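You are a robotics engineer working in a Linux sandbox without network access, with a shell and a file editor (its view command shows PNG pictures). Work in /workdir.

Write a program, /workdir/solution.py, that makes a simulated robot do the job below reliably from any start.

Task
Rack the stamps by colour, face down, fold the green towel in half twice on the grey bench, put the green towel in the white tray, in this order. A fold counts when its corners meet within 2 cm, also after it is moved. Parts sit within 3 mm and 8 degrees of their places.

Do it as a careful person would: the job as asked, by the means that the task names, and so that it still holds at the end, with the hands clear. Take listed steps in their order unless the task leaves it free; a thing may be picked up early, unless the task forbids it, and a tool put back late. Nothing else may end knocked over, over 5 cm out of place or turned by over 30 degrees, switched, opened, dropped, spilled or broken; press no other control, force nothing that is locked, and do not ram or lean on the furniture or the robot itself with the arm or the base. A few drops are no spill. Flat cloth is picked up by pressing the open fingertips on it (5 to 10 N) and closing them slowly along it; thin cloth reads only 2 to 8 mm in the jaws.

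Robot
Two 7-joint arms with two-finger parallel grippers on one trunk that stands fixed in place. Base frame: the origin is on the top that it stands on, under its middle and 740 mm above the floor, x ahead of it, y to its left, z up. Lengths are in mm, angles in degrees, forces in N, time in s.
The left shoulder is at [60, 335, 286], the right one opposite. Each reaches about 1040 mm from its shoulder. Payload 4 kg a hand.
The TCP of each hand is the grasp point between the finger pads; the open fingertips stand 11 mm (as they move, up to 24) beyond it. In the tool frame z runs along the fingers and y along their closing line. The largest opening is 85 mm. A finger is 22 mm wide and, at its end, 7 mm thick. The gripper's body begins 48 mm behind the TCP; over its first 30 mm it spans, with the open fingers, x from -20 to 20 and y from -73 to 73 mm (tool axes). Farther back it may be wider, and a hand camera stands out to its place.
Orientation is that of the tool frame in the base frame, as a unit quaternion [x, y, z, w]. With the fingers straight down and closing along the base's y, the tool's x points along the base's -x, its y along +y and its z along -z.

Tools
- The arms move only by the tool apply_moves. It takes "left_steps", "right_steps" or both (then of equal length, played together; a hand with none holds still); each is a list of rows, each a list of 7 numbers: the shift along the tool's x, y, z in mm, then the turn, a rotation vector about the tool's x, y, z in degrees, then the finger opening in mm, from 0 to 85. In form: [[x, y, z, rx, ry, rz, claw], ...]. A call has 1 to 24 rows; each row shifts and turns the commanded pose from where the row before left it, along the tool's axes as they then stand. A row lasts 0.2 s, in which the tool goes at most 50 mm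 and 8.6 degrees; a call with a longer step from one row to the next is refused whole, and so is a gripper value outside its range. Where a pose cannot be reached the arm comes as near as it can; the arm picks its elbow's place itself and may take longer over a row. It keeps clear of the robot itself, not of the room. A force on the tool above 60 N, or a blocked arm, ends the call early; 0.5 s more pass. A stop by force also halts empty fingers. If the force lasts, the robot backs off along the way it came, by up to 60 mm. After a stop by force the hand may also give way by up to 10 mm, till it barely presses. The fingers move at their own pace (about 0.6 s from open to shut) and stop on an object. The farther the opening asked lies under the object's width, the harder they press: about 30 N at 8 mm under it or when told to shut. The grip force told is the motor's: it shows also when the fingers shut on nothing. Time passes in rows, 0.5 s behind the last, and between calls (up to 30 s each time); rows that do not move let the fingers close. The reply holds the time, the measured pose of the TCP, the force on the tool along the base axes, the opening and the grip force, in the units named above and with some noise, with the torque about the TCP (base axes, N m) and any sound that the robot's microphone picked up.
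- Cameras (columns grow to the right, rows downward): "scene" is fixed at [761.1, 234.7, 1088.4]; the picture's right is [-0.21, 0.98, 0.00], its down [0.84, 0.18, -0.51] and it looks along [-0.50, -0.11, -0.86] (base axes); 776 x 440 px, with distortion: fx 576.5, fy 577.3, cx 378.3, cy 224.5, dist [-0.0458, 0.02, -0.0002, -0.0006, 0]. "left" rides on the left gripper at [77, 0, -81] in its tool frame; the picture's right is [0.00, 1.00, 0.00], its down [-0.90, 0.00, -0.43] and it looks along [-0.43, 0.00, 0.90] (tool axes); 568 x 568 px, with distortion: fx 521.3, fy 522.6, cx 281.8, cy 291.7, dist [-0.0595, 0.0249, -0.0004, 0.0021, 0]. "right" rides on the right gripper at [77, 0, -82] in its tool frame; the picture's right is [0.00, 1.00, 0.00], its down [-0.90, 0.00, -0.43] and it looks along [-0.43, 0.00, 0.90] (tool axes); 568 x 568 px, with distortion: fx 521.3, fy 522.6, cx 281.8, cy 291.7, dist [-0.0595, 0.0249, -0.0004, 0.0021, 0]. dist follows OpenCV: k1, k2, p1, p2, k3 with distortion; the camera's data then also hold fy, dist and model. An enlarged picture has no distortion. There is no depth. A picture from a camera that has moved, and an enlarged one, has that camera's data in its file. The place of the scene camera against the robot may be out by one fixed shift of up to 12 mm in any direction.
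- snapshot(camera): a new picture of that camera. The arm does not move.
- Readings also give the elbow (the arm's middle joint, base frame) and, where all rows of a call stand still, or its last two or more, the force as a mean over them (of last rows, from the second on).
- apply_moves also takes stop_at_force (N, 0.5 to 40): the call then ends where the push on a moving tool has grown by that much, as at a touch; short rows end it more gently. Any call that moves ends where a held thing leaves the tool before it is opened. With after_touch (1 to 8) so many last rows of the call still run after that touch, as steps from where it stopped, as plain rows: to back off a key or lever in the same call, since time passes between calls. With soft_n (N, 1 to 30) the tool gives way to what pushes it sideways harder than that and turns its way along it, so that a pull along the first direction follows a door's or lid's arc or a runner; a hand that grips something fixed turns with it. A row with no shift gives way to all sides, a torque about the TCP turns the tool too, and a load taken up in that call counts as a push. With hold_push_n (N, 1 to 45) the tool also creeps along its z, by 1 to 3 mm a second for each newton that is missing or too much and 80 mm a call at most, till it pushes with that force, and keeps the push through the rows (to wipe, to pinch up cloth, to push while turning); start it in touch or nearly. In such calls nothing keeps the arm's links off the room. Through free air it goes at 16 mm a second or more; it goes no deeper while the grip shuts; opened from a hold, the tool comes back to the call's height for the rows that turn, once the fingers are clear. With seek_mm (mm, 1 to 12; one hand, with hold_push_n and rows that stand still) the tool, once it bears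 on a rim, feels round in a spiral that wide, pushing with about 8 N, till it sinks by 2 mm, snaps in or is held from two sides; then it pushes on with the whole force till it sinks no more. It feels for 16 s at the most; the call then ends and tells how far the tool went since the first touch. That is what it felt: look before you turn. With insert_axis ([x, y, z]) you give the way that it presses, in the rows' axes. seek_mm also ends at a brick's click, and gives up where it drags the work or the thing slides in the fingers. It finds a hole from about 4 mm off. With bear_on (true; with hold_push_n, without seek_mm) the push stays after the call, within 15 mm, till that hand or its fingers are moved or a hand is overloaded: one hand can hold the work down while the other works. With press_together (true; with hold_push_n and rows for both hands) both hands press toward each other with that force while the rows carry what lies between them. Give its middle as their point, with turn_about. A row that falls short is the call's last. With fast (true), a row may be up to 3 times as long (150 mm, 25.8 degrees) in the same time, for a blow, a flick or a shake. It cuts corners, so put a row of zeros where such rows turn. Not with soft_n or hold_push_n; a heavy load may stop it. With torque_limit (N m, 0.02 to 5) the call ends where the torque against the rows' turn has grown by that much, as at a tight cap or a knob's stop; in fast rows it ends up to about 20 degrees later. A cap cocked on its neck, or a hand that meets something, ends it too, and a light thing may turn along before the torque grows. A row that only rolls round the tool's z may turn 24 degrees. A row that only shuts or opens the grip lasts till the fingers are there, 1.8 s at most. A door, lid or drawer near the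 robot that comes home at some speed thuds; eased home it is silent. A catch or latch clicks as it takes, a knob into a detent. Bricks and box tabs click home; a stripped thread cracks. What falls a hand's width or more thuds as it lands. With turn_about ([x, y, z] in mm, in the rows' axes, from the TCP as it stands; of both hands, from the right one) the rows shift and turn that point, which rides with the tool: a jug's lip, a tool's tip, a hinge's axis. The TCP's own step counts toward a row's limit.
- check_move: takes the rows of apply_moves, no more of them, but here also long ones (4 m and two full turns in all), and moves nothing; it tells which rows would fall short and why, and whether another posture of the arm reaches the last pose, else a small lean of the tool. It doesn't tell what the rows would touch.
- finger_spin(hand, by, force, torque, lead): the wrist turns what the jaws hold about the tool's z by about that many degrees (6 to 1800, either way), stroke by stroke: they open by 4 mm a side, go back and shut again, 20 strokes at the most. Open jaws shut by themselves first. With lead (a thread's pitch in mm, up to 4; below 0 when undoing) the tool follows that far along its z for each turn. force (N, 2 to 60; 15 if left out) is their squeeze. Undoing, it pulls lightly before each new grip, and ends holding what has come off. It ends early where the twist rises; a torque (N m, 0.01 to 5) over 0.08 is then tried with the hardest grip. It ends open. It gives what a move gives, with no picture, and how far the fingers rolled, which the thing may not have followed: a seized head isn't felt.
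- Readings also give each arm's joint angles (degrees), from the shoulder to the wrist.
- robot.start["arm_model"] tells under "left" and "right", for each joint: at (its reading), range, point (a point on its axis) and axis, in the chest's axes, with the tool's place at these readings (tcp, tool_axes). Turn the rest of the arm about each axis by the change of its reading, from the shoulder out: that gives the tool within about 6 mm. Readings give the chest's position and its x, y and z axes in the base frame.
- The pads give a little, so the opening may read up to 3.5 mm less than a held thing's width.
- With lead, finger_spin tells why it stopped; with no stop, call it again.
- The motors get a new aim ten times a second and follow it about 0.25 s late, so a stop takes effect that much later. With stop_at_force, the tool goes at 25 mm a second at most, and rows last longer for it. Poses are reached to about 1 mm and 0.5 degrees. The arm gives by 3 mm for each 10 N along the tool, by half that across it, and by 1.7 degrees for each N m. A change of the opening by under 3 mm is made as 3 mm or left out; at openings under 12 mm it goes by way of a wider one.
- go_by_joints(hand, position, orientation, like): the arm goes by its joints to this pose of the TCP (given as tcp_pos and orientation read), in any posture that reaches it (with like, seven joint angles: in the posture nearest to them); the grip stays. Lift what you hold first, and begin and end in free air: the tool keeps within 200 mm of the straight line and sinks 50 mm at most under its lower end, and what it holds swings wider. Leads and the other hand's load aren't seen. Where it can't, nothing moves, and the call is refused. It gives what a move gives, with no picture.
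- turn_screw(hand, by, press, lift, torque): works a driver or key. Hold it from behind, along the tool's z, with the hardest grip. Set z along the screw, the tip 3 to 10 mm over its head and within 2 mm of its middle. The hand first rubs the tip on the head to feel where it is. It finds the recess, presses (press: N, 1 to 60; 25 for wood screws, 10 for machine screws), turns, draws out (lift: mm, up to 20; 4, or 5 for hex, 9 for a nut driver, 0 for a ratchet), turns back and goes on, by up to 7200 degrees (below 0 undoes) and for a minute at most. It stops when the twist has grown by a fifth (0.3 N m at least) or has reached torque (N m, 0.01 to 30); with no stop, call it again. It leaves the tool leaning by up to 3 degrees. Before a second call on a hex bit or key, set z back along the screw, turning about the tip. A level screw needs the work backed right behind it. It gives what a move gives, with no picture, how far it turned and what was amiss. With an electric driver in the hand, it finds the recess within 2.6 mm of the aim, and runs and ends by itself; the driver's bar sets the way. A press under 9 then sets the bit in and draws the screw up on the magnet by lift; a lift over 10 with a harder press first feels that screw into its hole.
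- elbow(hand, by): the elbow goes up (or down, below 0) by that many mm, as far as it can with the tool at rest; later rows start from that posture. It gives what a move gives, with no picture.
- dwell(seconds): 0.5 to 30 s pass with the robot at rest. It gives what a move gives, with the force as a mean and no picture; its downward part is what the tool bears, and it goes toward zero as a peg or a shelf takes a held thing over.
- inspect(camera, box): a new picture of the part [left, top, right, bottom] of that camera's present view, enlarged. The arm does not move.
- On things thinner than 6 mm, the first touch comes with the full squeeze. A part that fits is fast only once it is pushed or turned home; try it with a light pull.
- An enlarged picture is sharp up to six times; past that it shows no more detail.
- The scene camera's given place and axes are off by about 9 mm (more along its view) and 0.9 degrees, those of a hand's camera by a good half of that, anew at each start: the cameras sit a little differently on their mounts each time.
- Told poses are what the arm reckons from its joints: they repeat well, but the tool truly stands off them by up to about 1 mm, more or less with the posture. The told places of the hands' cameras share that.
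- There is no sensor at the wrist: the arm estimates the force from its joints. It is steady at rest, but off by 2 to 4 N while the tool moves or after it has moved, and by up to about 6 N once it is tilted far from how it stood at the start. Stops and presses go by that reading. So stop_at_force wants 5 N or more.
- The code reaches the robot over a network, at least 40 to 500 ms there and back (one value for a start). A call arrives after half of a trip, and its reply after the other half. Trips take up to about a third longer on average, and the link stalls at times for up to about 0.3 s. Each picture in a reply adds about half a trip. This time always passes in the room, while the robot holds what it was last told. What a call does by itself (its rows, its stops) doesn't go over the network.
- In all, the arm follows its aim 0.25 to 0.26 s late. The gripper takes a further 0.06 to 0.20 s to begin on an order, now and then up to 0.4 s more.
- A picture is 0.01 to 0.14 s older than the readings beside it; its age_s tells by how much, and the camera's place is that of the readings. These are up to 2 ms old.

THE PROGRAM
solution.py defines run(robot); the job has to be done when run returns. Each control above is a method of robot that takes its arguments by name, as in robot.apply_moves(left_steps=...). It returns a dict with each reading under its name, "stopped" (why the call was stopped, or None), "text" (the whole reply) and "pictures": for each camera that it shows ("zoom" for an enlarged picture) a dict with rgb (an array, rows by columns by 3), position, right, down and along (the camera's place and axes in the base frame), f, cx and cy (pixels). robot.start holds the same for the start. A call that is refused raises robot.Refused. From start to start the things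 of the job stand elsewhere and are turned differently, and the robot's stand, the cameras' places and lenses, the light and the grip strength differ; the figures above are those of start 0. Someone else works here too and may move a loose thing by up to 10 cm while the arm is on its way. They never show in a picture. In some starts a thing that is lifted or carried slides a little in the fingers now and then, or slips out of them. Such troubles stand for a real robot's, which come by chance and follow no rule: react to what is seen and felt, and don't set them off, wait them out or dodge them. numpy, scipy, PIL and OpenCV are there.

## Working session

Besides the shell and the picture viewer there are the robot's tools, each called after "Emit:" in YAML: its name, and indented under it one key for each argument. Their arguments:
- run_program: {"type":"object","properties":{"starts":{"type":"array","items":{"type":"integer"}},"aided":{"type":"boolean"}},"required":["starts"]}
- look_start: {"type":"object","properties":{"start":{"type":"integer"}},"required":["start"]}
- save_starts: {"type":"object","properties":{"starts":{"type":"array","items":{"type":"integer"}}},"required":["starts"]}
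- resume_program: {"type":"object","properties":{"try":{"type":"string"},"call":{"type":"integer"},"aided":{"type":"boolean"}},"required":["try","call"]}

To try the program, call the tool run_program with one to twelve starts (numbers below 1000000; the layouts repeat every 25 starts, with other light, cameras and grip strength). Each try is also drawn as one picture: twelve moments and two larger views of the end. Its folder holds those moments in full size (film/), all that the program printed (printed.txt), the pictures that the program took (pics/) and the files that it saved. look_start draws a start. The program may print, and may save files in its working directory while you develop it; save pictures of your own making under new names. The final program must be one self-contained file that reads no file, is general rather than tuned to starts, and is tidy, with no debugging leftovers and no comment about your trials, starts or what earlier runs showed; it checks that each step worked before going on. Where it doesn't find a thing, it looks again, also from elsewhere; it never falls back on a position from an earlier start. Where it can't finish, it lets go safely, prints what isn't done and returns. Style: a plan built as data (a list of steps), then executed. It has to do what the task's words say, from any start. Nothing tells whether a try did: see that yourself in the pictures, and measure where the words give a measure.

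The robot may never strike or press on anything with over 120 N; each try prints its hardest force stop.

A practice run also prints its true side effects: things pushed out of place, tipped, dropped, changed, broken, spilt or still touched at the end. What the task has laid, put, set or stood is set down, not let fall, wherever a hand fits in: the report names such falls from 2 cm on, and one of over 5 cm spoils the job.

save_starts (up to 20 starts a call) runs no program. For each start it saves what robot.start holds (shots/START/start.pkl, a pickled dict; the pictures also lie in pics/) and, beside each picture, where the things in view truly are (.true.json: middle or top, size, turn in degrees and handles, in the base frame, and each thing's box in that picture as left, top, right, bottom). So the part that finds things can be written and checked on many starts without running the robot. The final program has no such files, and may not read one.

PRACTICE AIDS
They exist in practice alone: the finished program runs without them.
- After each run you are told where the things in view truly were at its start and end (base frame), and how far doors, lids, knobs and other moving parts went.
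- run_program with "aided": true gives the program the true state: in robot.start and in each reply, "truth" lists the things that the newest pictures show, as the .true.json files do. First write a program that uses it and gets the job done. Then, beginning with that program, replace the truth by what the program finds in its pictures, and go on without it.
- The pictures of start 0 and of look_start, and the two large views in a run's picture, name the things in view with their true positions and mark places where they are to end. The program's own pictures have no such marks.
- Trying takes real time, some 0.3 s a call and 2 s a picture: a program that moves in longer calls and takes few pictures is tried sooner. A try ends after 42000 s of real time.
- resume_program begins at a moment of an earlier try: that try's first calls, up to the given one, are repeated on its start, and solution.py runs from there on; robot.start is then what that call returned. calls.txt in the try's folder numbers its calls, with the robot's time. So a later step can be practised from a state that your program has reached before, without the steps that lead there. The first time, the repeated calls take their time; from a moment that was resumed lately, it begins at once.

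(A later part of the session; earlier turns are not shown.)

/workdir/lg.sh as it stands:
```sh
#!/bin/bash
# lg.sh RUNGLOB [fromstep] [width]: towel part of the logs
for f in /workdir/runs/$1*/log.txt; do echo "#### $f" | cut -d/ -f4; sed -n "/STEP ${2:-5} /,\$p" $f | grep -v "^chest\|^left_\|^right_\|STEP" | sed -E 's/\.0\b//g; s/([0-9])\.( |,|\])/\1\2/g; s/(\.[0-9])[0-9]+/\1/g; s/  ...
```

```bash
cd /workdir && cat src/40_towelvision.py src/10_vision.py
```

```text
# ---------------------------------------------------------------- finding the towel, the tray and the bench's edge

CLOTH_LEVEL = 2.0
GREEN = 0.065

# A point where the towel's outline sticks out, the angle that the cloth fills there, and the way into it.
Tip = namedtuple("Tip", "place angle inward")


def greenness(view, grey):
    """For each pixel, how far green outweighs both red and blue, against the bench's grey."""
    logs = np.log((cv2.GaussianBlur(view.rgb, (0, 0), 1.0) / grey * np.mean(grey)) + 4).astype(np.float32)
    return logs[..., 1] - np.maximum(logs[..., 0], logs[..., 2])


class Shape:
    """The outline of the towel on the bench, as one or more pictures from above show it."""

    def __init__(self, views, grey, level=CLOTH_LEVEL):
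        self.grid = Grid((-150, BENCH_LOW[1]), BENCH_HIGH + (130, 0), level, 1.0)
        seen, bare = np.zeros((2, *self.grid.shape), bool)
        self.shade = np.zeros(self.grid.shape)
        for view in views:
            sees = view.sees(self.grid.points)
            self.shade[~seen] = np.log(view.sample(self.grid.points).sum(2) + 10)[~seen]
            seen |= sees
            bare |= sees & (view.sample(self.grid.points, greenness(view, grey)) < GREEN)
        green = ndimage.binary_closing(seen & ~bare, iterations=2)
        labels, _ = ndimage.label(ndimage.binary_opening(green))
        sizes = np.bincount(labels.ravel(), minlength=2)[1:]
        self.mask = ndimage.binary_fill_holes(labels == 1 + sizes.argmax())
        self.points = self.grid.points[self.mask] * (1, 1, 0)
        self.area = len(self.points) * self.grid.cell ** 2
        rim = self.mask & ~ndimage.binary_erosion(self.mask)
        hidden = ndimage.binary_dilation(~seen, iterations=3)
        self.outline = self.grid.points[rim & ~hidden] * (1, 1, 0)
        self.cut = self.grid.points[rim & hidden] * (1, 1, 0)

    def around(self, place, radius):
        """The angle that the cloth fills round a place, and the way into the middle of that cloth."""
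        offsets = self.points - at_height(place, 0)
        near = offsets[length(offsets) < radius]
        return 360 * len(near) * self.grid.cell ** 2 / (np.pi * radius ** 2), unit(near.sum(0))

    def tips(self, radius=30):
        size = 2 * int(radius / self.grid.cell) + 1
        disc = cv2.getStructuringElement(cv2.MORPH_ELLIPSE, (size, size)).astype(np.float32)
        free = (1 - cv2.filter2D(self.mask.astype(np.float32), -1, disc / disc.sum())) * self.mask
        places = [at_height(self.grid.points[at], 0) for at in peaks(free, 0.6, size * 0.7)]
        return [Tip(place, *self.around(place, radius)) for place in places
                if length(self.cut - place).min(initial=99) > 15]

    def flaws(self, place):
        """How unlike a flat, square corner the cloth round a tip is."""
        angles, ways = zip(*(self.around(place, radius) for radius in (25, 45, 70)))
        inner = ndimage.binary_erosion(self.mask & (length(self.grid.points - place) < 60), iterations=6)
        rumples = ndimage.gaussian_gradient_magnitude(self.shade, 1.5)[inner]
        return (np.abs(np.subtract(angles, 95)).mean() + 50 * length(ways[0] - ways[-1])
                + 500 * np.percentile(np.r_[rumples, 0.2], 95))

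    def hem_strength(self, place, courses):
        """How plainly a hem runs across other cloth, from a corner along one of the courses."""
        inner = ndimage.binary_erosion(self.mask, iterations=7)
        best = 0.0
        for course in courses:
            along, aside = np.meshgrid(np.arange(10, 260.0), np.arange(-9, 10.0), indexing="ij")
            points = place + along[..., None] * towards(course) + aside[..., None] * towards(course + 90)
            at = np.moveaxis(self.grid.index(points), -1, 0)
            line = ndimage.gaussian_filter(ndimage.map_coordinates(self.shade, at, order=1), (8, 1), order=(0, 2))
            crossing = ndimage.map_coordinates(inner, at, order=0).all(1)
            best = max(best, line[crossing, 3:-3][:90].max(1).sum())
        return best

    def crookedness(self, right, left):
        """How far the outline strays from a straight hem between two points, which has the cloth behind it."""
        ahead = np.cross(unit(left - right), UP)
        points = np.linspace(right, left, 30)[2:-2, None] + np.arange(-29.5, 30)[:, None] * ahead
        cloth = ndimage.map_coordinates(self.mask, np.moveaxis(self.grid.index(points), -1, 0), order=0)
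        return np.abs(cloth.sum(1) - 30).max()

    def corner(self, outward, near=None):
        """Where the cloth (or the part of it near a place) sticks out farthest in a direction."""
        points = self.points if near is None else self.points[length(self.points - at_height(near, 0)) < 80]
        if not len(points):
            raise Trouble("a corner of the towel is not where it should be")
        out = points @ unit(outward)
        return points[out > out.max() - 2].mean(0) + 2 * unit(outward)

    def front_corner(self, side, near):
        """A corner at the bench's edge; as it may droop, the hem beside it tells how far out it is."""
        corner = self.corner(AHEAD + side * LEFT, near)
        corner[0] = self.points[np.abs(self.points[:, 1] - corner[1]) < 40, 0].max()
        return corner

    def is_folded(self, crease, size):
        """Whether the layers meet: then they fill a rectangle of a size, along and across the crease."""
        aside = np.cross(UP, crease)
        corners = np.array([[self.corner(end * crease + side * aside) for side in (1, -1)] for end in (1, -1)])
        width, depths = length(corners[1, 0] - corners[1, 1]), length(corners[0] - corners[1])
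        log("fold is", width - size[0], depths - size[1], round(100 * self.area / size.prod()))
        return abs(width - size[0]) < 16 and np.abs(depths - size[1]).max() < 12 and self.area > 0.93 * size.prod()


def find_front_edge(view):
    """How far ahead the bench ends: the strongest step in colour that runs straight across the picture."""
    grid = Grid(view.origin - (110, 60, 0), view.origin + (130, 60, 0), 0, 0.5)
    step = ndimage.gaussian_filter(np.log(view.sample(grid.points) + 10), (1.5, 3, 0), order=(1, 0, 0))
    strength = np.median(length(step) * view.sees(grid.points), axis=1)
    return grid.points[strength.argmax(), 0, 0]


def find_tray(view, grey):
    """The middle of the tray and the heading of its long sides, from a pale patch of its size."""
    grid = Grid(BENCH_LOW, BENCH_HIGH + 30, TRAY_HEIGHT, 2.0)
    pale = cv2.GaussianBlur((view.sample(grid.points) / grey).min(2), (0, 0), 0.7) * view.sees(grid.points)
    covered = (view.sample(grid.points, greenness(view, grey)) > GREEN) & view.sees(grid.points)
    best, found = 30.0, None
    for level in np.arange(0.7, 2.0, 0.04):
        patches = cv2.morphologyEx(((pale > level) | covered).astype(np.uint8), cv2.MORPH_CLOSE, np.ones((3, 3)))
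        for contour in cv2.findContours(patches, cv2.RETR_LIST, cv2.CHAIN_APPROX_SIMPLE)[0]:
            area = cv2.contourArea(contour) * grid.cell ** 2
            if area < 0.5 * TRAY_SIZE.prod():
                continue
            box = grid.place(cv2.boxPoints(cv2.minAreaRect(contour))[:, ::-1])
            sides = sorted((box[1] - box[0], box[2] - box[1]), key=length, reverse=True)
            misfit = length(length(np.array(sides)) - TRAY_SIZE) + 50 * abs(1 - area / TRAY_SIZE.prod())
            if misfit < best:
                best, found = misfit, (at_height(box.mean(0), 0), wrapped(2 * heading(sides[0])) / 2)
    return found
# ---------------------------------------------------------------- pictures

class View:
    """A picture with its camera, corrected by that camera's mounting error."""

    def __init__(self, picture, mount=None, fingers=None):
        self.picture, self.fingers = picture, fingers
        self.rgb = np.asarray(picture["rgb"], np.float32)
        self.focal = np.array([picture["f"], picture.get("fy", picture["f"])], float)
        self.middle = np.array([picture["cx"], picture["cy"]], float) - 0.5
        self.lens = np.array(picture.get("dist", np.zeros(5)), float)
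        self.remount(np.zeros(6) if mount is None else mount)

    def remount(self, mount):
        """mount: the camera's shift (mm) and turn (degrees) in its own axes."""
        told = np.array([self.picture[k] for k in ("right", "down", "along")], float).T
        self.origin = np.array(self.picture["position"], float) + told @ mount[:3]
        self.axes = told @ Rotation.from_rotvec(mount[3:6], degrees=True).as_matrix()

    def pixels(self, points):
        local = (np.asarray(points, float) - self.origin) @ self.axes
        depth = np.maximum(local[..., 2], 1e-3)
        x, y = np.clip(local[..., 0] / depth, -2, 2), np.clip(local[..., 1] / depth, -2, 2)
        k1, k2, p1, p2, k3 = self.lens
        r2 = x * x + y * y
        gain = 1 + r2 * (k1 + r2 * (k2 + r2 * k3))
        bent = [x * gain + 2 * p1 * x * y + p2 * (r2 + 2 * x * x),
                y * gain + p1 * (r2 + 2 * y * y) + 2 * p2 * x * y]
        return np.stack(bent, -1) * self.focal + self.middle

    def shows(self, points, margin=0):
        at = self.pixels(points)
        size = np.array(self.rgb.shape[1::-1])
        return np.all((at >= margin) & (at <= size - 1 - margin), -1)

    def sees(self, points):
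        """Whether points lie in the picture, and not behind the fingers of the camera's own hand."""
        if self.fingers is None:
            return self.shows(points, 2)
        pose, opening = self.fingers
        axes = pose.rotation.as_matrix()
        eye, rays = (self.origin - pose.position) @ axes, (points - self.origin) @ axes
        passing = eye + rays * ((tip_reach(opening) - eye[2]) / np.maximum(rays[..., 2:], 1e-3))
        behind, aside = 15 - passing[..., 0], np.abs(passing[..., 1]) - opening / 2
        return self.shows(points, 2) & ~((behind > 0) & (aside > -3) & (aside < 12 + behind))

    def sample(self, points, image=None):
        """The values of the picture (or of an image like it) at a grid of points."""
        at = self.pixels(points).astype(np.float32)
        return cv2.remap(self.rgb if image is None else image, at[..., 0], at[..., 1],
                         cv2.INTER_LINEAR, borderMode=cv2.BORDER_REPLICATE)


class Grid:
    """A level raster over the bench; rows run along x, columns along y."""

    def __init__(self, low, high, z, cell):
        self.low, self.cell = np.array(low[:2], float), cell
        x, y = np.meshgrid(np.arange(low[0], high[0], cell), np.arange(low[1], high[1], cell), indexing="ij")
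        self.points = np.stack([x, y, np.full_like(x, z)], -1).astype(float)
        self.shape = x.shape

    def place(self, index):
        return self.low + self.cell * np.asarray(index, float)

    def index(self, place):
        return (np.asarray(place, float)[..., :2] - self.low) / self.cell


def circle_points(centre, radii, count=72):
    """Level circles round a point, as an array of angles by radii by 3."""
    angles = np.linspace(0, 2 * np.pi, count, endpoint=False)
    spokes = np.stack([np.cos(angles), np.sin(angles), 0 * angles], -1)
    return np.asarray(centre, float) + spokes[:, None] * np.asarray(radii, float)[None, :, None]


def fit_circle(view, centre, radius, reach=2.5):
    """Fits a level circle to the edge near the given one: centre, radius, share of the edge seen."""
    centre, share = np.array(centre, float), 0.0
    for span in (reach, 1.5):
        radii = radius + np.linspace(-span, span, 41)
        points = circle_points(centre, radii)
        change = np.linalg.norm(ndimage.gaussian_filter1d(view.sample(points), 2.5, axis=1, order=1), axis=2)
        weight = np.maximum(change - 0.6 * change.max(1, keepdims=True), 0) + 1e-9
        edge = (points[..., :2] * weight[..., None]).sum(1) / weight.sum(1)[:, None]
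        fit = optimize.least_squares(lambda c: np.linalg.norm(edge - c[:2], axis=1) - c[2],
                                     [*centre[:2], radius], loss="cauchy", f_scale=0.2)
        centre[:2], radius = fit.x[:2], fit.x[2]
        share = np.mean((np.abs(fit.fun) < 0.5) & view.shows(points[:, -1]))
    return centre, radius, share


def peaks(score, floor, spacing):
    """The local maxima of a score image above a floor, best first."""
    found = np.argwhere((score == ndimage.maximum_filter(score, int(spacing))) & (score > floor))
    return sorted(map(tuple, found), key=lambda at: -score[at])
```

```bash
cd /workdir && cat exp.py explib.py x1.py once.py mk.sh resume.py ed.py final.py; echo ------; cat x2.py; echo -----; cat t_top3.py; echo ----; cat t_bl.py; cat load.py
```

```text
def run(robot):
    import traceback
    robot = Spy(robot); arms = Arms(robot); plan = make_plan(arms); at = 0
    if "RESUME" in globals():
        robot.n, at, state = RESUME; arms.reading = robot.dwell(seconds=0.5)
        for k, d in _pickle.loads(state).items(): vars(owners(plan)[k]).update(d)
    try:
        if "prepare" in globals(): prepare(robot, arms, plan)
        if "ONCE" in globals(): plan = [s._replace(tries=1) if k > 4 else s for k, s in enumerate(plan)]
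        for step in execute(plan, (Trouble, robot.Refused, ValueError, IndexError), at)[:1]: log("NOT DONE", step.aim)
    except KeyboardInterrupt: log("CUT")
    except Exception: log("CRASH", traceback.format_exc()[-700:])
    finally: robot.save(mount=arms.mount, grey=arms.grey, marks=MARKS)
import numpy as np, pickle, time
from scipy.spatial.transform import Rotation as Rot
np.set_printoptions(precision=1,suppress=True,linewidth=200)
DOWN = Rot.from_quat([0,1,0,0])
def fk(model,q):
    R=np.eye(3);t=np.zeros(3);pts=[]
    for p,a,q0,qq in zip(model['point'],model['axis'],model['at'],q):
        p=np.array(p);pts.append(R@p+t)
        r=Rot.from_rotvec(np.array(a)*np.radians(qq-q0)).as_matrix()
        t=t+R@(p-r@p);R=R@r
    off=np.array([0,0,285.9])
    return R@np.array(model['tcp'])+t+off, Rot.from_matrix(R@np.array(model['tool_axes']).T), np.array(pts)+off
class A:
    def __init__(s, robot):
        s.r=robot; s.last=robot.start
        if 'left_tcp_pos' not in s.last: s.last=robot.dwell(seconds=0.5)
        s.g={h:(0 if s.last[h+'_finger_force']>5 else min(85,s.last[h+'_grip_width'])) for h in ('left','right')}; s.shots=[]
    def p(s,h): return np.array(s.last[h+'_tcp_pos'],float)
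    def R(s,h): return Rot.from_quat(s.last[h+'_orientation'])
    def log(s,h,tag=''):
        l=s.last; print(tag,h,l['t'],l[h+'_tcp_pos'],'q',np.round(l[h+'_joint angles']),'F',l[h+'_wrist_force'],'w',l[h+'_grip_width'],l[h+'_finger_force'],'ey',l[h+'_elbow'][1],l['stopped'] or '')
    def go(s,h,p=None,R=None,g=None,**kw): return s.go2({h:(p,R,g)},**kw)
    def go2(s,tg,step=40,nmin=1,**kw):
        T={};n=nmin
        for h,(p,R,g) in tg.items():
            d=np.zeros(3) if p is None else np.array(p,float)-s.p(h)
            rv=np.zeros(3) if R is None else (s.R(h).inv()*R).as_rotvec(degrees=True)
            T[h]=(d,rv,s.g[h],s.g[h] if g is None else g)
            n=int(max(n,np.ceil(np.linalg.norm(d)/step),np.ceil(np.linalg.norm(rv)/8)))
        rows={}
        for h,(d,rv,g0,g) in T.items():
            Rc=s.R(h);rows[h]=[]
            for i in range(n):
                rows[h].append([float(v) for v in [*Rc.inv().apply(d/n),*(rv/n),g0+(g-g0)*(i+1)/n]]); Rc=Rc*Rot.from_rotvec(rv/n,degrees=True)
            s.g[h]=g
        for i in range(0,n,24):
            s.last=s.r.apply_moves(**{h+'_steps':rows[h][i:i+24] for h in rows},**kw)
            if s.last['stopped']: break
        for h in tg: s.log(h)
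        return s.last
    def joints(s,h,q,model):
        p,R,_=fk(model[h],q); return s.jump(h,p,R,q)
    def jump(s,h,p,R,q):
        s.last=s.r.go_by_joints(hand=h,position=[float(v) for v in p],orientation=[float(v) for v in R.as_quat()],like=[float(v) for v in q]); s.log(h,'J')
    def snap(s,c,tag=''):
        r=s.r.snapshot(camera=c); s.shots.append(dict(cam=c,tag=tag,pic=r['pictures'][c],truth=r.get('truth'),last={k:v for k,v in s.last.items() if k not in('pictures','text','truth')})); return r
    def zoom(s,c,box,tag=''):
        r=s.r.inspect(camera=c,box=[int(b) for b in box]); s.shots.append(dict(cam=c,tag=tag,pic=r['pictures']['zoom'],truth=r.get('truth'),last={k:v for k,v in s.last.items() if k not in('pictures','text','truth')})); return r
    def zoomat(s,c,pic,P,half,tag=''):
        d=np.array(P)-pic['position'];z=d@pic['along'];u=pic['cx']+pic['f']*(d@pic['right'])/z;v=pic['cy']+pic['f']*(d@pic['down'])/z;r=pic['f']*half/z
        H,W=pic['rgb'].shape[:2]
        return s.zoom(c,[max(0,u-r),max(0,v-r),min(W,u+r),min(H,v+r)],tag)
    def save(s): pickle.dump(s.shots,open('shots.pkl','wb'))
def ori(yaw,pitch=0):
    return Rot.from_euler('z',yaw,degrees=True)*Rot.from_euler('y',pitch,degrees=True)*DOWN
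def lookat(P,dist,yaw,pitch):
    R=ori(yaw,pitch); c=np.array(P)-dist*R.apply([-0.431,0,0.902]); return c-R.apply([77,0,-81]),R
def thing(tr,name): return next((t for t in tr if t['name'].startswith(name)),None)
CYCLES = 8
ONCE = 1
#!/bin/bash
# development build: sources + spy + experiment
cd /workdir; (for f in src/[0-9]*.py dbg.py ${1:-exp.py}; do cat $f; echo; echo; done) > solution.py; python3 -m py_compile solution.py
# resume.py RUN STEP [k]: builds solution.py to go on from the k-th (default first) beginning of STEP in RUN
import sys,pickle,subprocess
d=pickle.load(open(f'/workdir/runs/{sys.argv[1]}/shots.pkl','rb')); m=[x for x in d['marks'] if x[1]==int(sys.argv[2])][int(sys.argv[3]) if len(sys.argv)>3 else 0]
open('/workdir/_state.py','w').write(f'RESUME = {m!r}\n'); import os; subprocess.run(['/workdir/mk.sh','_state.py '+os.environ.get('X','')+' exp.py']); print('call',m[0])
def sub(p, old, new):
    p = '/workdir/src/' + p if '/' not in p else p; s = open(p).read(); assert s.count(old) == 1, (s.count(old), old[:60]); open(p, 'w').write(s.replace(old, new))
def between(p, a, b, new):
    p = '/workdir/src/' + p if '/' not in p else p; s = open(p).read(); assert s.count(a) == 1, (s.count(a), a); i = s.index(a); j = s.index(b, i + len(a)) if b else len(s); open(p, 'w').write(s[:i] + new + s[j:])
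M, V, SV, S, TV, T, P = '05_motion.py', '10_vision.py', '20_stampvision.py', '30_stamps.py', '40_towelvision.py', '50_towel.py', '90_plan.py'
# builds the final solution.py: sources without the development lines
import glob,ast,re
out=[]
for f in sorted(glob.glob('/workdir/src/[0-9]*.py')):
    out.append('\n'.join(l for l in open(f).read().rstrip('\n').split('\n') if not l.strip().startswith('log(') and not l.rstrip().endswith('#dev')))
s='\n\n\n'.join(out)+'\n'; tree=ast.parse(s); open('/workdir/solution.py','w').write(s)
L=s.split('\n'); print(len(L),'lines')
for i,l in enumerate(L):
    if len(l)>120: print('long',i+1,len(l),l.strip()[:70])
words=re.findall(r'\w+',s)
import builtins,collections
c=collections.Counter(words); stored=set(dir(builtins)); loaded=set()
for n in ast.walk(tree):
    if isinstance(n,(ast.FunctionDef,ast.ClassDef)): stored.add(n.name)
    if isinstance(n,ast.arg): stored.add(n.arg)
    if isinstance(n,ast.alias): stored.add(n.asname or n.name)
    if isinstance(n,ast.Name): (loaded if isinstance(n.ctx,ast.Load) else stored).add(n.id)
print('undefined',loaded-stored); print('unused',[w for w in stored-set(dir(builtins)) if c[w]==1])
------
ONCE = 1
def prepare(robot, arms, plan):
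    robot.n = 344
    t = owners(plan)["TowelWork"]; t.layers = 1
    corners = {"right": np.array([360., -128, 0]), "left": np.array([433., 155, 0])}
    def see(tag): log(tag, arms.opening("left"), arms.opening("right"), arms.force("left"), arms.force("right"), round(t.span()), peek(arms, 70, (450, -100, 0)))
    t.slide(corners, (t.edge + 30, 30), 90, 0)
    t.outline("right"); see("slid")
    t.take_faces({"left": 140, "right": -88}, 90, (0, 0)); see("held")
    for k in range(4):
        arms.push({"right": arms.shifted("right", (4, -12, 0))}, 4, stop_at_force=25); see("pulled")
    t.release(HANDS, 35 * AHEAD, 20, 0); see("free")
    arms.rest("left"); arms.look_down("right", (450, -100, 0), 250)
    raise KeyboardInterrupt
-----
exec(open('/workdir/load.py').read())
keep=pickle.load(open('view/top.pkl','rb')); R=[]
for run,step,sp,shade,mask,P in keep:
    inner=ndimage.binary_erosion(mask,iterations=5,border_value=1)
    gx,gy=(ndimage.gaussian_filter(shade,1.0,order=o) for o in ((1,0),(0,1)))
    sl=(np.abs(gx+gy)-np.abs(gx-gy))*inner
    run_=ndimage.median_filter(sl,footprint=np.eye(9)[::-1]); ii,jj=np.indices(mask.shape)
    R.append((run_[np.hypot(ii-60,jj-60)<40].max()*100,f'{run[-3:]}/{step}:d{sp:.0f}'))
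R.sort(); print(np.median([r[0] for r in R])); print('; '.join(f'{s:.1f} {n}' for s,n in R[-22:]))
----
exec(open('/workdir/load.py').read())
keep=[]
for f in sorted(glob.glob('cache/*.pkl')):
    run=f[6:-4]; d,vs=shots(f); ev=events(run)
    for k,e in enumerate(ev):
        if (e['kind']=='ends' and e['step']==10) or (e['kind']=='hem' and len(e['c'])==2):
            for h in HANDS:
                cam=h if e['kind']=='ends' else 'right'
                V=[v for v in vs if e['n']-(3 if e['kind']=='ends' else 8)<=v.n<=e['n'] and v.cam==cam]; T=e['T']; c=e['c'][h]; sh=Shape(V,d['grey'][cam])
                if e['kind']=='hem': c=sh.corner(-sh.around(c,30)[1],c)
                j=length(T-c).argmin(); a=[sh.around(c,r)[0] for r in (12,20,30,50)]
                if length(sh.cut-c).min(initial=99)<12: continue
                G=Grid(c-35,c+35,2,0.7); im=Image.fromarray((V[0].sample(G.points)*1.3).clip(0,255).astype('uint8')); D=ImageDraw.Draw(im)
                i=G.index(T[j]); D.ellipse([i[1]-1.5,i[0]-1.5,i[1]+1.5,i[0]+1.5],fill=(255,0,0))
                keep.append((run[-3:]+e['kind'][0]+h[0],a,T[j][2],im))
pickle.dump(keep,open('view/bl.pkl','wb'))
keep.sort(key=lambda x:x[1][1]); print(len(keep),np.percentile([k[1][1] for k in keep],[5,25,50,70,80]))
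for n,a,z,im in keep: D=ImageDraw.Draw(im); D.text((1,0),f'{n} z{z:.0f}',fill=(0,0,255)); D.text((1,88),' '.join(f'{x:.0f}' for x in a),fill=(0,0,255))
tile([k[3] for k in keep[-48:]],12)
import glob,pickle,sys,time,json
for f in sorted(glob.glob('/workdir/src/[0-9]*.py')): exec(compile(open(f).read(),f,'exec'))
np.set_printoptions(precision=2,suppress=True,linewidth=200)
exec(open('/workdir/dbg.py').read())
from PIL import Image, ImageDraw
def shots(run):
    d=pickle.load(open(run if run.endswith('.pkl') else f'/workdir/runs/{run}/shots.pkl','rb')); out=[]
    for s in d['shots']:
        c=s['cam']; L=s['last']; f=(Pose(np.array(L[c+'_tcp_pos'],float),Rotation.from_quat(L[c+'_orientation'])),L[c+'_grip_width']) if c in HANDS else None
        v=View(s['pic'],d['mount'][c],f); v.cam=c; v.n=s['n']; v.tag=s['tag']; v.last=L; v.truth={t['name']:t for t in s['truth'] or []}; out.append(v)
    return d,out
def draw_shape(sh,views,low,high,marks=(),marks2=(),cell=1.0):
    g=Grid(low,high,3,cell); im=np.zeros(g.shape+(3,))
    for v in views[::-1]: m=v.sees(g.points); im[m]=v.sample(g.points)[m]
    im=Image.fromarray(im.clip(0,255).astype('uint8')); d=ImageDraw.Draw(im)
    for P,c in ((sh.outline,(255,255,0)),(sh.cut,(255,0,255))):
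        for p in g.index(P): d.point((p[1],p[0]),fill=c)
    for M,c in ((marks,(255,0,0)),(marks2,(0,0,255))):
        for p in M: i=g.index(p); d.ellipse([i[1]-3,i[0]-3,i[1]+3,i[0]+3],outline=c,width=2)
    return im
def tile(ims,cols,out='/workdir/view/a.png'):
    w=max(i.width for i in ims); h=max(i.height for i in ims); M=Image.new('RGB',(cols*w,h*((len(ims)+cols-1)//cols)))
    for k,i in enumerate(ims): M.paste(i,((k%cols)*w,(k//cols)*h))
    M.save(out)
import re
def events(run):
    step=None; out=[]
    for l in open(f'/workdir/runs/{run}/log.txt'):
        m=re.search(r'STEP (\d+)',l)
        if m: step=int(m.group(1))
        m=re.match(r'\[(\d+) [^]]*\] (slid|ends|fold|in tray|hem) .*?T(\[\[.*\]\])',l)
        if m: out.append(dict(n=int(m.group(1)),step=step,kind=m.group(2),T=np.array(json.loads(m.group(3)),float),c=dict(zip(HANDS,[np.array(re.findall(r'-?[\d.]+',x),float) for x in re.findall(r'\(\[([^\]]*)\]\)',l)[:2]]))))
    return out
```

```bash
cd /workdir; cat cyc.py layers.py; python3 cyc.py 044 045 2>&1 | tail -40
```

```text
# cyc.py RUN..: one letter code per towel cycle
import glob,re,sys
for f in sorted(sum((glob.glob(f'/workdir/runs/{p}*/log.txt') for p in sys.argv[1:]),[])):
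    out=[]; step=0; hem=''
    for l in open(f):
        m=re.search(r'STEP (\d+)',l)
        if m: step=int(m.group(1))
        m=re.search(r'\] hem \[\(([\d.]+)',l)
        if m: hem=f'{float(m.group(1)):.1f}'
        m=re.match(r'\[(\d+) .*TROUBLE (.*)',l)
        if m and step>=5:
            t=m.group(2); k=next((b for a,b in (('lie flat','flat'+hem),('left the tool','slip'),('no hold','slip'),('lie free','nofree'),('come free','nocome'),('no free corner','nocorner'),('did not slide','slide'),('did not get','reach'),('meet','meet'),('straight','straight'),('raise no fold','nofold'),('no longer where','moved'),('hang open','hang')) if a in t),t[-30:])
            out.append(f'{step}:{k}@{m.group(1)}')
    print(f[14:17],f[23:-8],' '.join(out),'->',step)
import glob,re,sys,json,numpy as np
np.set_printoptions(precision=1,suppress=True,linewidth=220)
R=[]
for f in sorted(sum((glob.glob(f'/workdir/runs/{p}*/log.txt') for p in sys.argv[1:]),[])):
    st={}; step=None
    for l in open(f):
        m=re.search(r'STEP (\d+)',l)
        if m: step=int(m.group(1))
        m=re.search(r'\] (fold|in tray) .*T(\[\[.*\]\])',l)
        if m: st[min(step,12)]=np.array(json.loads(m.group(2)),float)
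        m=re.search(r'\] ends .*T(\[\[.*\]\])',l)
        if m and step==10: E=np.array(json.loads(m.group(1)),float)
    if 11 not in st: continue
    lo=[i for i in range(4) if E[i,2]<60]; hi=[i for i in range(4) if i not in lo]
    o=[min(lo,key=lambda i:E[i,0]),min(hi,key=lambda i:E[i,0]),max(hi,key=lambda i:E[i,0]),max(lo,key=lambda i:E[i,0])]
    a,b=st[10][o],st[11][o]; c=st.get(12,st[11]*np.nan)[o]; c=np.c_[c[:,1],-c[:,0],c[:,2]]
    sp=lambda p:np.linalg.norm(p[:,None]-p,axis=2).max()
    r=np.r_[a[1]-a[0],a[2]-a[3],(b[1:]-b[0]).ravel(),(c[1:]-c[0]).ravel(),sp(b),sp(c)]; R.append(r)
    fmt=lambda r:' | '.join(' '.join(f'{v:3.0f}' for v in r[k:k+3]) for k in range(0,26,3))
    print(f[14:17],f[23:-8].rjust(3),fmt(r))
print('        f1 back     | f1 front    | f2 L2       | L3          | L4          | tray L2     | L3          | L4')
print('mean   ',fmt(np.nanmean(R,0))); print('sd     ',fmt(np.nanstd(R,0)))
044 147  -> 3
045 149 9:flat1.7@344 9:flat1.5@431 -> 13
045 150  -> 13
045 151  -> 13
045 157 9:flat2.4@391 9:flat6.0@515 -> 13
045 159 13:meet@520 13:meet@529 -> 13
045 161 9:flat2.0@368 6:slip@414 10:meet@543 9:flat3.4@646 9:flat1.1@724 8:slip@796 6:slip@820 9:flat2.0@940 -> 5
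045 163  -> 13
045 166  -> 13
045 167  -> 13
045 168 9:flat2.5@399 -> 13
045 170  -> 13
045 173 7:slip@309 -> 13
```

```bash
cd /workdir && cat dbg.py; python3 layers.py 040 045; python3 cyc.py 039 040; cat lc.sh
```

```text
# ---- development only
import pickle as _pickle, time as _time
np.set_printoptions(precision=2, suppress=True, linewidth=220)
class Spy:
    cur = None
    def __init__(s, robot):
        s._r = robot; s.start = robot.start; s.Refused = robot.Refused; s.n = 0; s.shots = []; s.last = robot.start; s.truth = robot.start.get('truth'); Spy.cur = s; s.tag = ''; s.t0 = _time.time()
        s.logf = open('log.txt', 'w')
    def __getattr__(s, name):
        f = getattr(s._r, name)
        def call(**kw):
            r = f(**kw); s.n += 1
            if 'left_tcp_pos' in r: s.last = r
            if 'right_elbow' in r and r['right_elbow'][1] < -345 and name != 'dwell': log('  [wall]', r['right_elbow'], r['right_tcp_pos'])
            if r.get('stopped'): log('  [stop]', r['stopped'][:110])
            for k in r:
                if 'sound' in k or 'hear' in k: log('  [sound]', k, r[k])
            for c, p in (r.get('pictures') or {}).items():
                s.truth = r.get('truth')
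                s.shots.append(dict(n=s.n, cam=kw.get('camera', c), kind=c, tag=s.tag, pic=p, truth=r.get('truth'), last={k: v for k, v in s.last.items() if k not in ('pictures', 'text', 'truth')}))
            return r
        return call
    def save(s, **extra):
        _pickle.dump(dict(shots=s.shots, **extra), open('shots.pkl', 'wb')); s.logf.flush()
def log(*a):
    s = Spy.cur
    if s is None: print(*a); return
    print(f"[{s.n} {s.last.get('t')}s {_time.time()-s.t0:.0f}]", *[str(x).replace('array', '').replace('np.float64', '').replace('\n', '') for x in a], file=s.logf, flush=True)
def thing(name):
    return next((t for t in (Spy.cur.truth or []) if t['name'].startswith(name)), None)
def watch(arms, paths):
    for h, path in paths.items():
        e = [ease(h, p) for p in path]; k = int(np.argmin(e)); q = arms.reading[h + "_joint angles"]
        if e[k] < 2: log("  [ease]", h, k, len(e), path[k].position.round(), posture(h, path[k]).round())
        if abs(q[2]) > 75 or q[1] < 0: log("  [joints]", h, q)
def towel():
    t = thing("green towel"); return t and "T" + str(np.array(t["own_corners"]).astype(int).tolist()).replace(" ", "")
def peek(arms, half=230, at=None):
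    r = arms.robot; v = View(r.start0["pictures"]["scene"]) if "start0" in vars(r) else None
    if v is None: r.start0 = r.snapshot(camera="scene"); v = View(r.start0["pictures"]["scene"])
    P = np.array(at if at is not None else arms.tips("left") * (1, 1, 0.5) - (0, 50, 0), float); u = v.pixels(P); k = v.focal[0] * half / length(P - v.origin); H, W = v.rgb.shape[:2]
    r.inspect(camera="scene", box=[int(max(0, u[0] - k)), int(max(0, u[1] - k)), int(min(W, u[0] + k)), int(min(H, u[1] + k))]); return towel()
MARKS = []
def owners(plan):
    o = {type(s.action.__self__).__name__: s.action.__self__ for s in plan if hasattr(s.action, "__self__")}; o["Arms"] = o["StampWork"].arms; return o
def mark(at, plan):
    log("STEP", at, plan[at].aim); Spy.cur.tag = at
    MARKS.append((Spy.cur.n, at, _pickle.dumps({k: {a: b for a, b in vars(o).items() if a not in ("arms", "robot", "reading", "hold")} for k, o in owners(plan).items()})))
    if at > globals().get("LAST", 99) or sum(m[1] == 5 for m in MARKS) > globals().get("CYCLES", 99): raise KeyboardInterrupt
def side_pose(target, hand="left", dist=480):
    best = None; sight = np.array([-np.sin(np.radians(CAMERA_LEAN)), 0, np.cos(np.radians(CAMERA_LEAN))])
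    for az in (30, 45, 60, 75, 90):
        for el in (15, 30):
            for roll in (0, 90, 180, 270):
                r = attitude(az * SIDE[hand], 90 - el + CAMERA_LEAN) * Rotation.from_rotvec(sight * roll, degrees=True)
                p = Pose(np.array(target, float) - r.apply(CAMERA_AT + dist * sight), r); e = min(ease(hand, p), 10) - el / 10
                if best is None or e > best[0]: best = (e, p, az, el, roll)
    return best
040 124  -7  -6   4 |  -7   0   2 |  -7  -4   3 |  -8  -7  12 |  -8  -6  14 | nan nan nan | nan nan nan | nan nan nan |  17 nan
040 125  -1  -6   2 |   3  -6   5 |  -1  -5   2 | -14  -7   4 |  -8  -3  13 | nan nan nan | nan nan nan | nan nan nan |  16 nan
040 127  -4  -7   5 |  -4   8   2 |  -3  -7   2 | -11  -5   5 |  -9 -10   8 |  -3  -7   1 |  -9  -7   7 |  -6 -12   7 |  16  15
040 128  -2   3   1 |  -2   5   1 |  -3   3   2 | -15  -2   8 |  -7  -4   8 |  -4   2   2 | -13  -3   8 |  -6  -4   9 |  17  16
040 129  -6  -5   0 |  -3   0   2 |  -5  -6   0 |  -3  -4   3 |  -1  -3   9 |  -6  -5   0 |  -7  -4   2 |  -3  -6   9 |  10  11
040 132   0  -4   8 |   7  -2   0 |   3  -1   3 |  -7  -5   3 |   5   0   6 |  -1  -2   5 |  -7  -5   6 |   5   0   6 |  13  13
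040 137  -2  -3   1 |   1   0   8 |   1  -1   2 |  -7  -3   5 |  -1  -5  14 |  -1  -1   2 |  -6  -4   6 |   1  -7  14 |  15  16
040 140  -2  -1   1 |   3  -4   5 |   0   1   2 |  -6  -3   5 |  10  -2  12 |  -5  -1   2 | -10  -5   2 |   1  -5  10 |  17  14
040 144  -6  -4  -1 |  -2   5   1 |   1  -1   2 |  -5  -4   2 |  -3  -7   6 |  -2  -1   1 |  -7  -4   2 |  -5  -8   5 |  10  11
040 147  -2   3   1 |  -4   8   6 |  -4   1   1 | -17  -4   2 | -11 -10  16 |  -4   0   1 | -14  -6   3 |  -9 -13  15 |  22  22
045 149  -7 -11   6 |   9  27   6 |  -8 -10   5 |  -8  -4  11 |  11 -27  22 |  -7 -11   3 |  -9  -7  10 |  18 -26  21 |  37  38
045 150  -1   7   2 |   2   5   1 |  -2   7   3 |  -7  10   6 |   7  10   6 |  -4   5   1 |  -7   7   3 |   7   6   7 |  14  15
045 151  -4  -5   0 |   2  -7   2 |  -1  -2   2 | -16  -6   2 | -16   0   3 |  -3  -3   1 | -14  -8   2 | -15  -6   4 |  17  17
045 157   0   6   5 |  -1   9   0 |  -1   4   2 |  -1   1   8 |   7  -3   7 |  -1   3   3 |   0   1   7 |  20   4   2 |  12  21
045 159  -4  -7   3 |  -1   1   5 |   1  -4   2 |   0  -2   7 |   5  -4  11 |  -1  -3   1 |  -4  -1   7 |  16   0   9 |  13  20
045 163  -7  -7   0 |   2  -1   1 |  -4  -7   1 |  -4  -2  14 |   6   2   8 |  -5  -6   1 |  -6  -2  11 |   3   1   7 |  15  13
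045 166   1   3  13 |  -3   0   2 |  -4   3   7 |   0   4   8 |   2   3   9 |  -4   1   7 |  -2   1   8 |   2   0   9 |  10   9
045 167  12 -16  20 |  -1   8   2 |  18 -21   5 |   0  10  10 |   6   0  22 |  20 -26   6 |  -3   1  19 |   6  -8  26 |  36  38
045 168   3   8   7 |   1   2   2 |   2   7   0 |   0  13   1 |  11  15   9 |  -1   4   1 |  -1  13   1 |   8  15  10 |  21  20
045 170   0  -4   9 |   1  -2   5 |  -1  -3   3 |  -4   1   5 |   1   5   8 |  -3  -3   4 |  -6  -2   6 |   0   0   7 |  10   9
045 173  -3   2   6 |  11  10   9 |  -3   2   3 |   0   7   4 |  20  -9   5 |  -3   1   5 |  -1   5   6 |  20 -13   5 |  26  28
        f1 back     | f1 front    | f2 L2       | L3          | L4          | tray L2     | L3          | L4
mean     -2  -3   4 |   1   3   3 |  -1  -2   2 |  -6  -1   6 |   1  -3  10 |  -2  -3   2 |  -7  -2   6 |   3  -4  10 |  17  18
sd        4   6   5 |   4   7   3 |   5   6   2 |   5   6   3 |   9   8   5 |   5   7   2 |   4   5   4 |  10   8   6 |   7   8
039 100 7:nocome@705 7:reach@761 -> 12
039 105  -> 12
039 106  -> 12
039 107 7:nofree@306 7:reach@371 7:nofree@424 -> 5
039 108 9:flat1.8@336 -> 12
039 110 7:nocome@364 -> 12
039 111 9:flat2.0@332 7:reach@383 9:flat2.0@467 -> 5
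039 112 9:slide@350 9:slide@454 9:slide@559 -> 5
039 114  -> 12
039 116 7:nocome@320 7:nofree@368 9:slide@474 -> 5
039 121  -> 12
039 122  -> 2
040 124 7:d pose is now the measured one@326 7:nocome@390 7:nofree@442 7:nocorner@488 11:meet@622 9:flat1.2@694 9:flat2.0@758 -> 5
040 125 11:meet@397 6:r the towel does not trail out@417 7:nofree@463 9:reach@553 7:nofree@597 7:nofree@661 6:d pose is now the measured one@686 -> 5
040 127  -> 13
040 128  -> 13
040 129  -> 13
040 132 7:nofree@305 -> 13
040 134 9:flat2.0@364 7:nofree@421 9:slide@523 7:nofree@565 9:flat1.3@650 6:r the towel does not trail out@669 9:reach@744 -> 5
040 137  -> 13
040 138  -> 1
040 140  -> 13
040 144  -> 13
040 147  -> 13
#!/bin/bash
# lc.sh RUNPREFIX [pattern]: compact towel log
./lg.sh $1 5 ${3:-170} | grep "start\|${2:-kite\|stretched\|triangle\|hem}\|TROUBLE\|CRASH\|NOT DONE" | sed -E 's/np.int64//; s/[()]//g; s/ 0\]/]/g'
```

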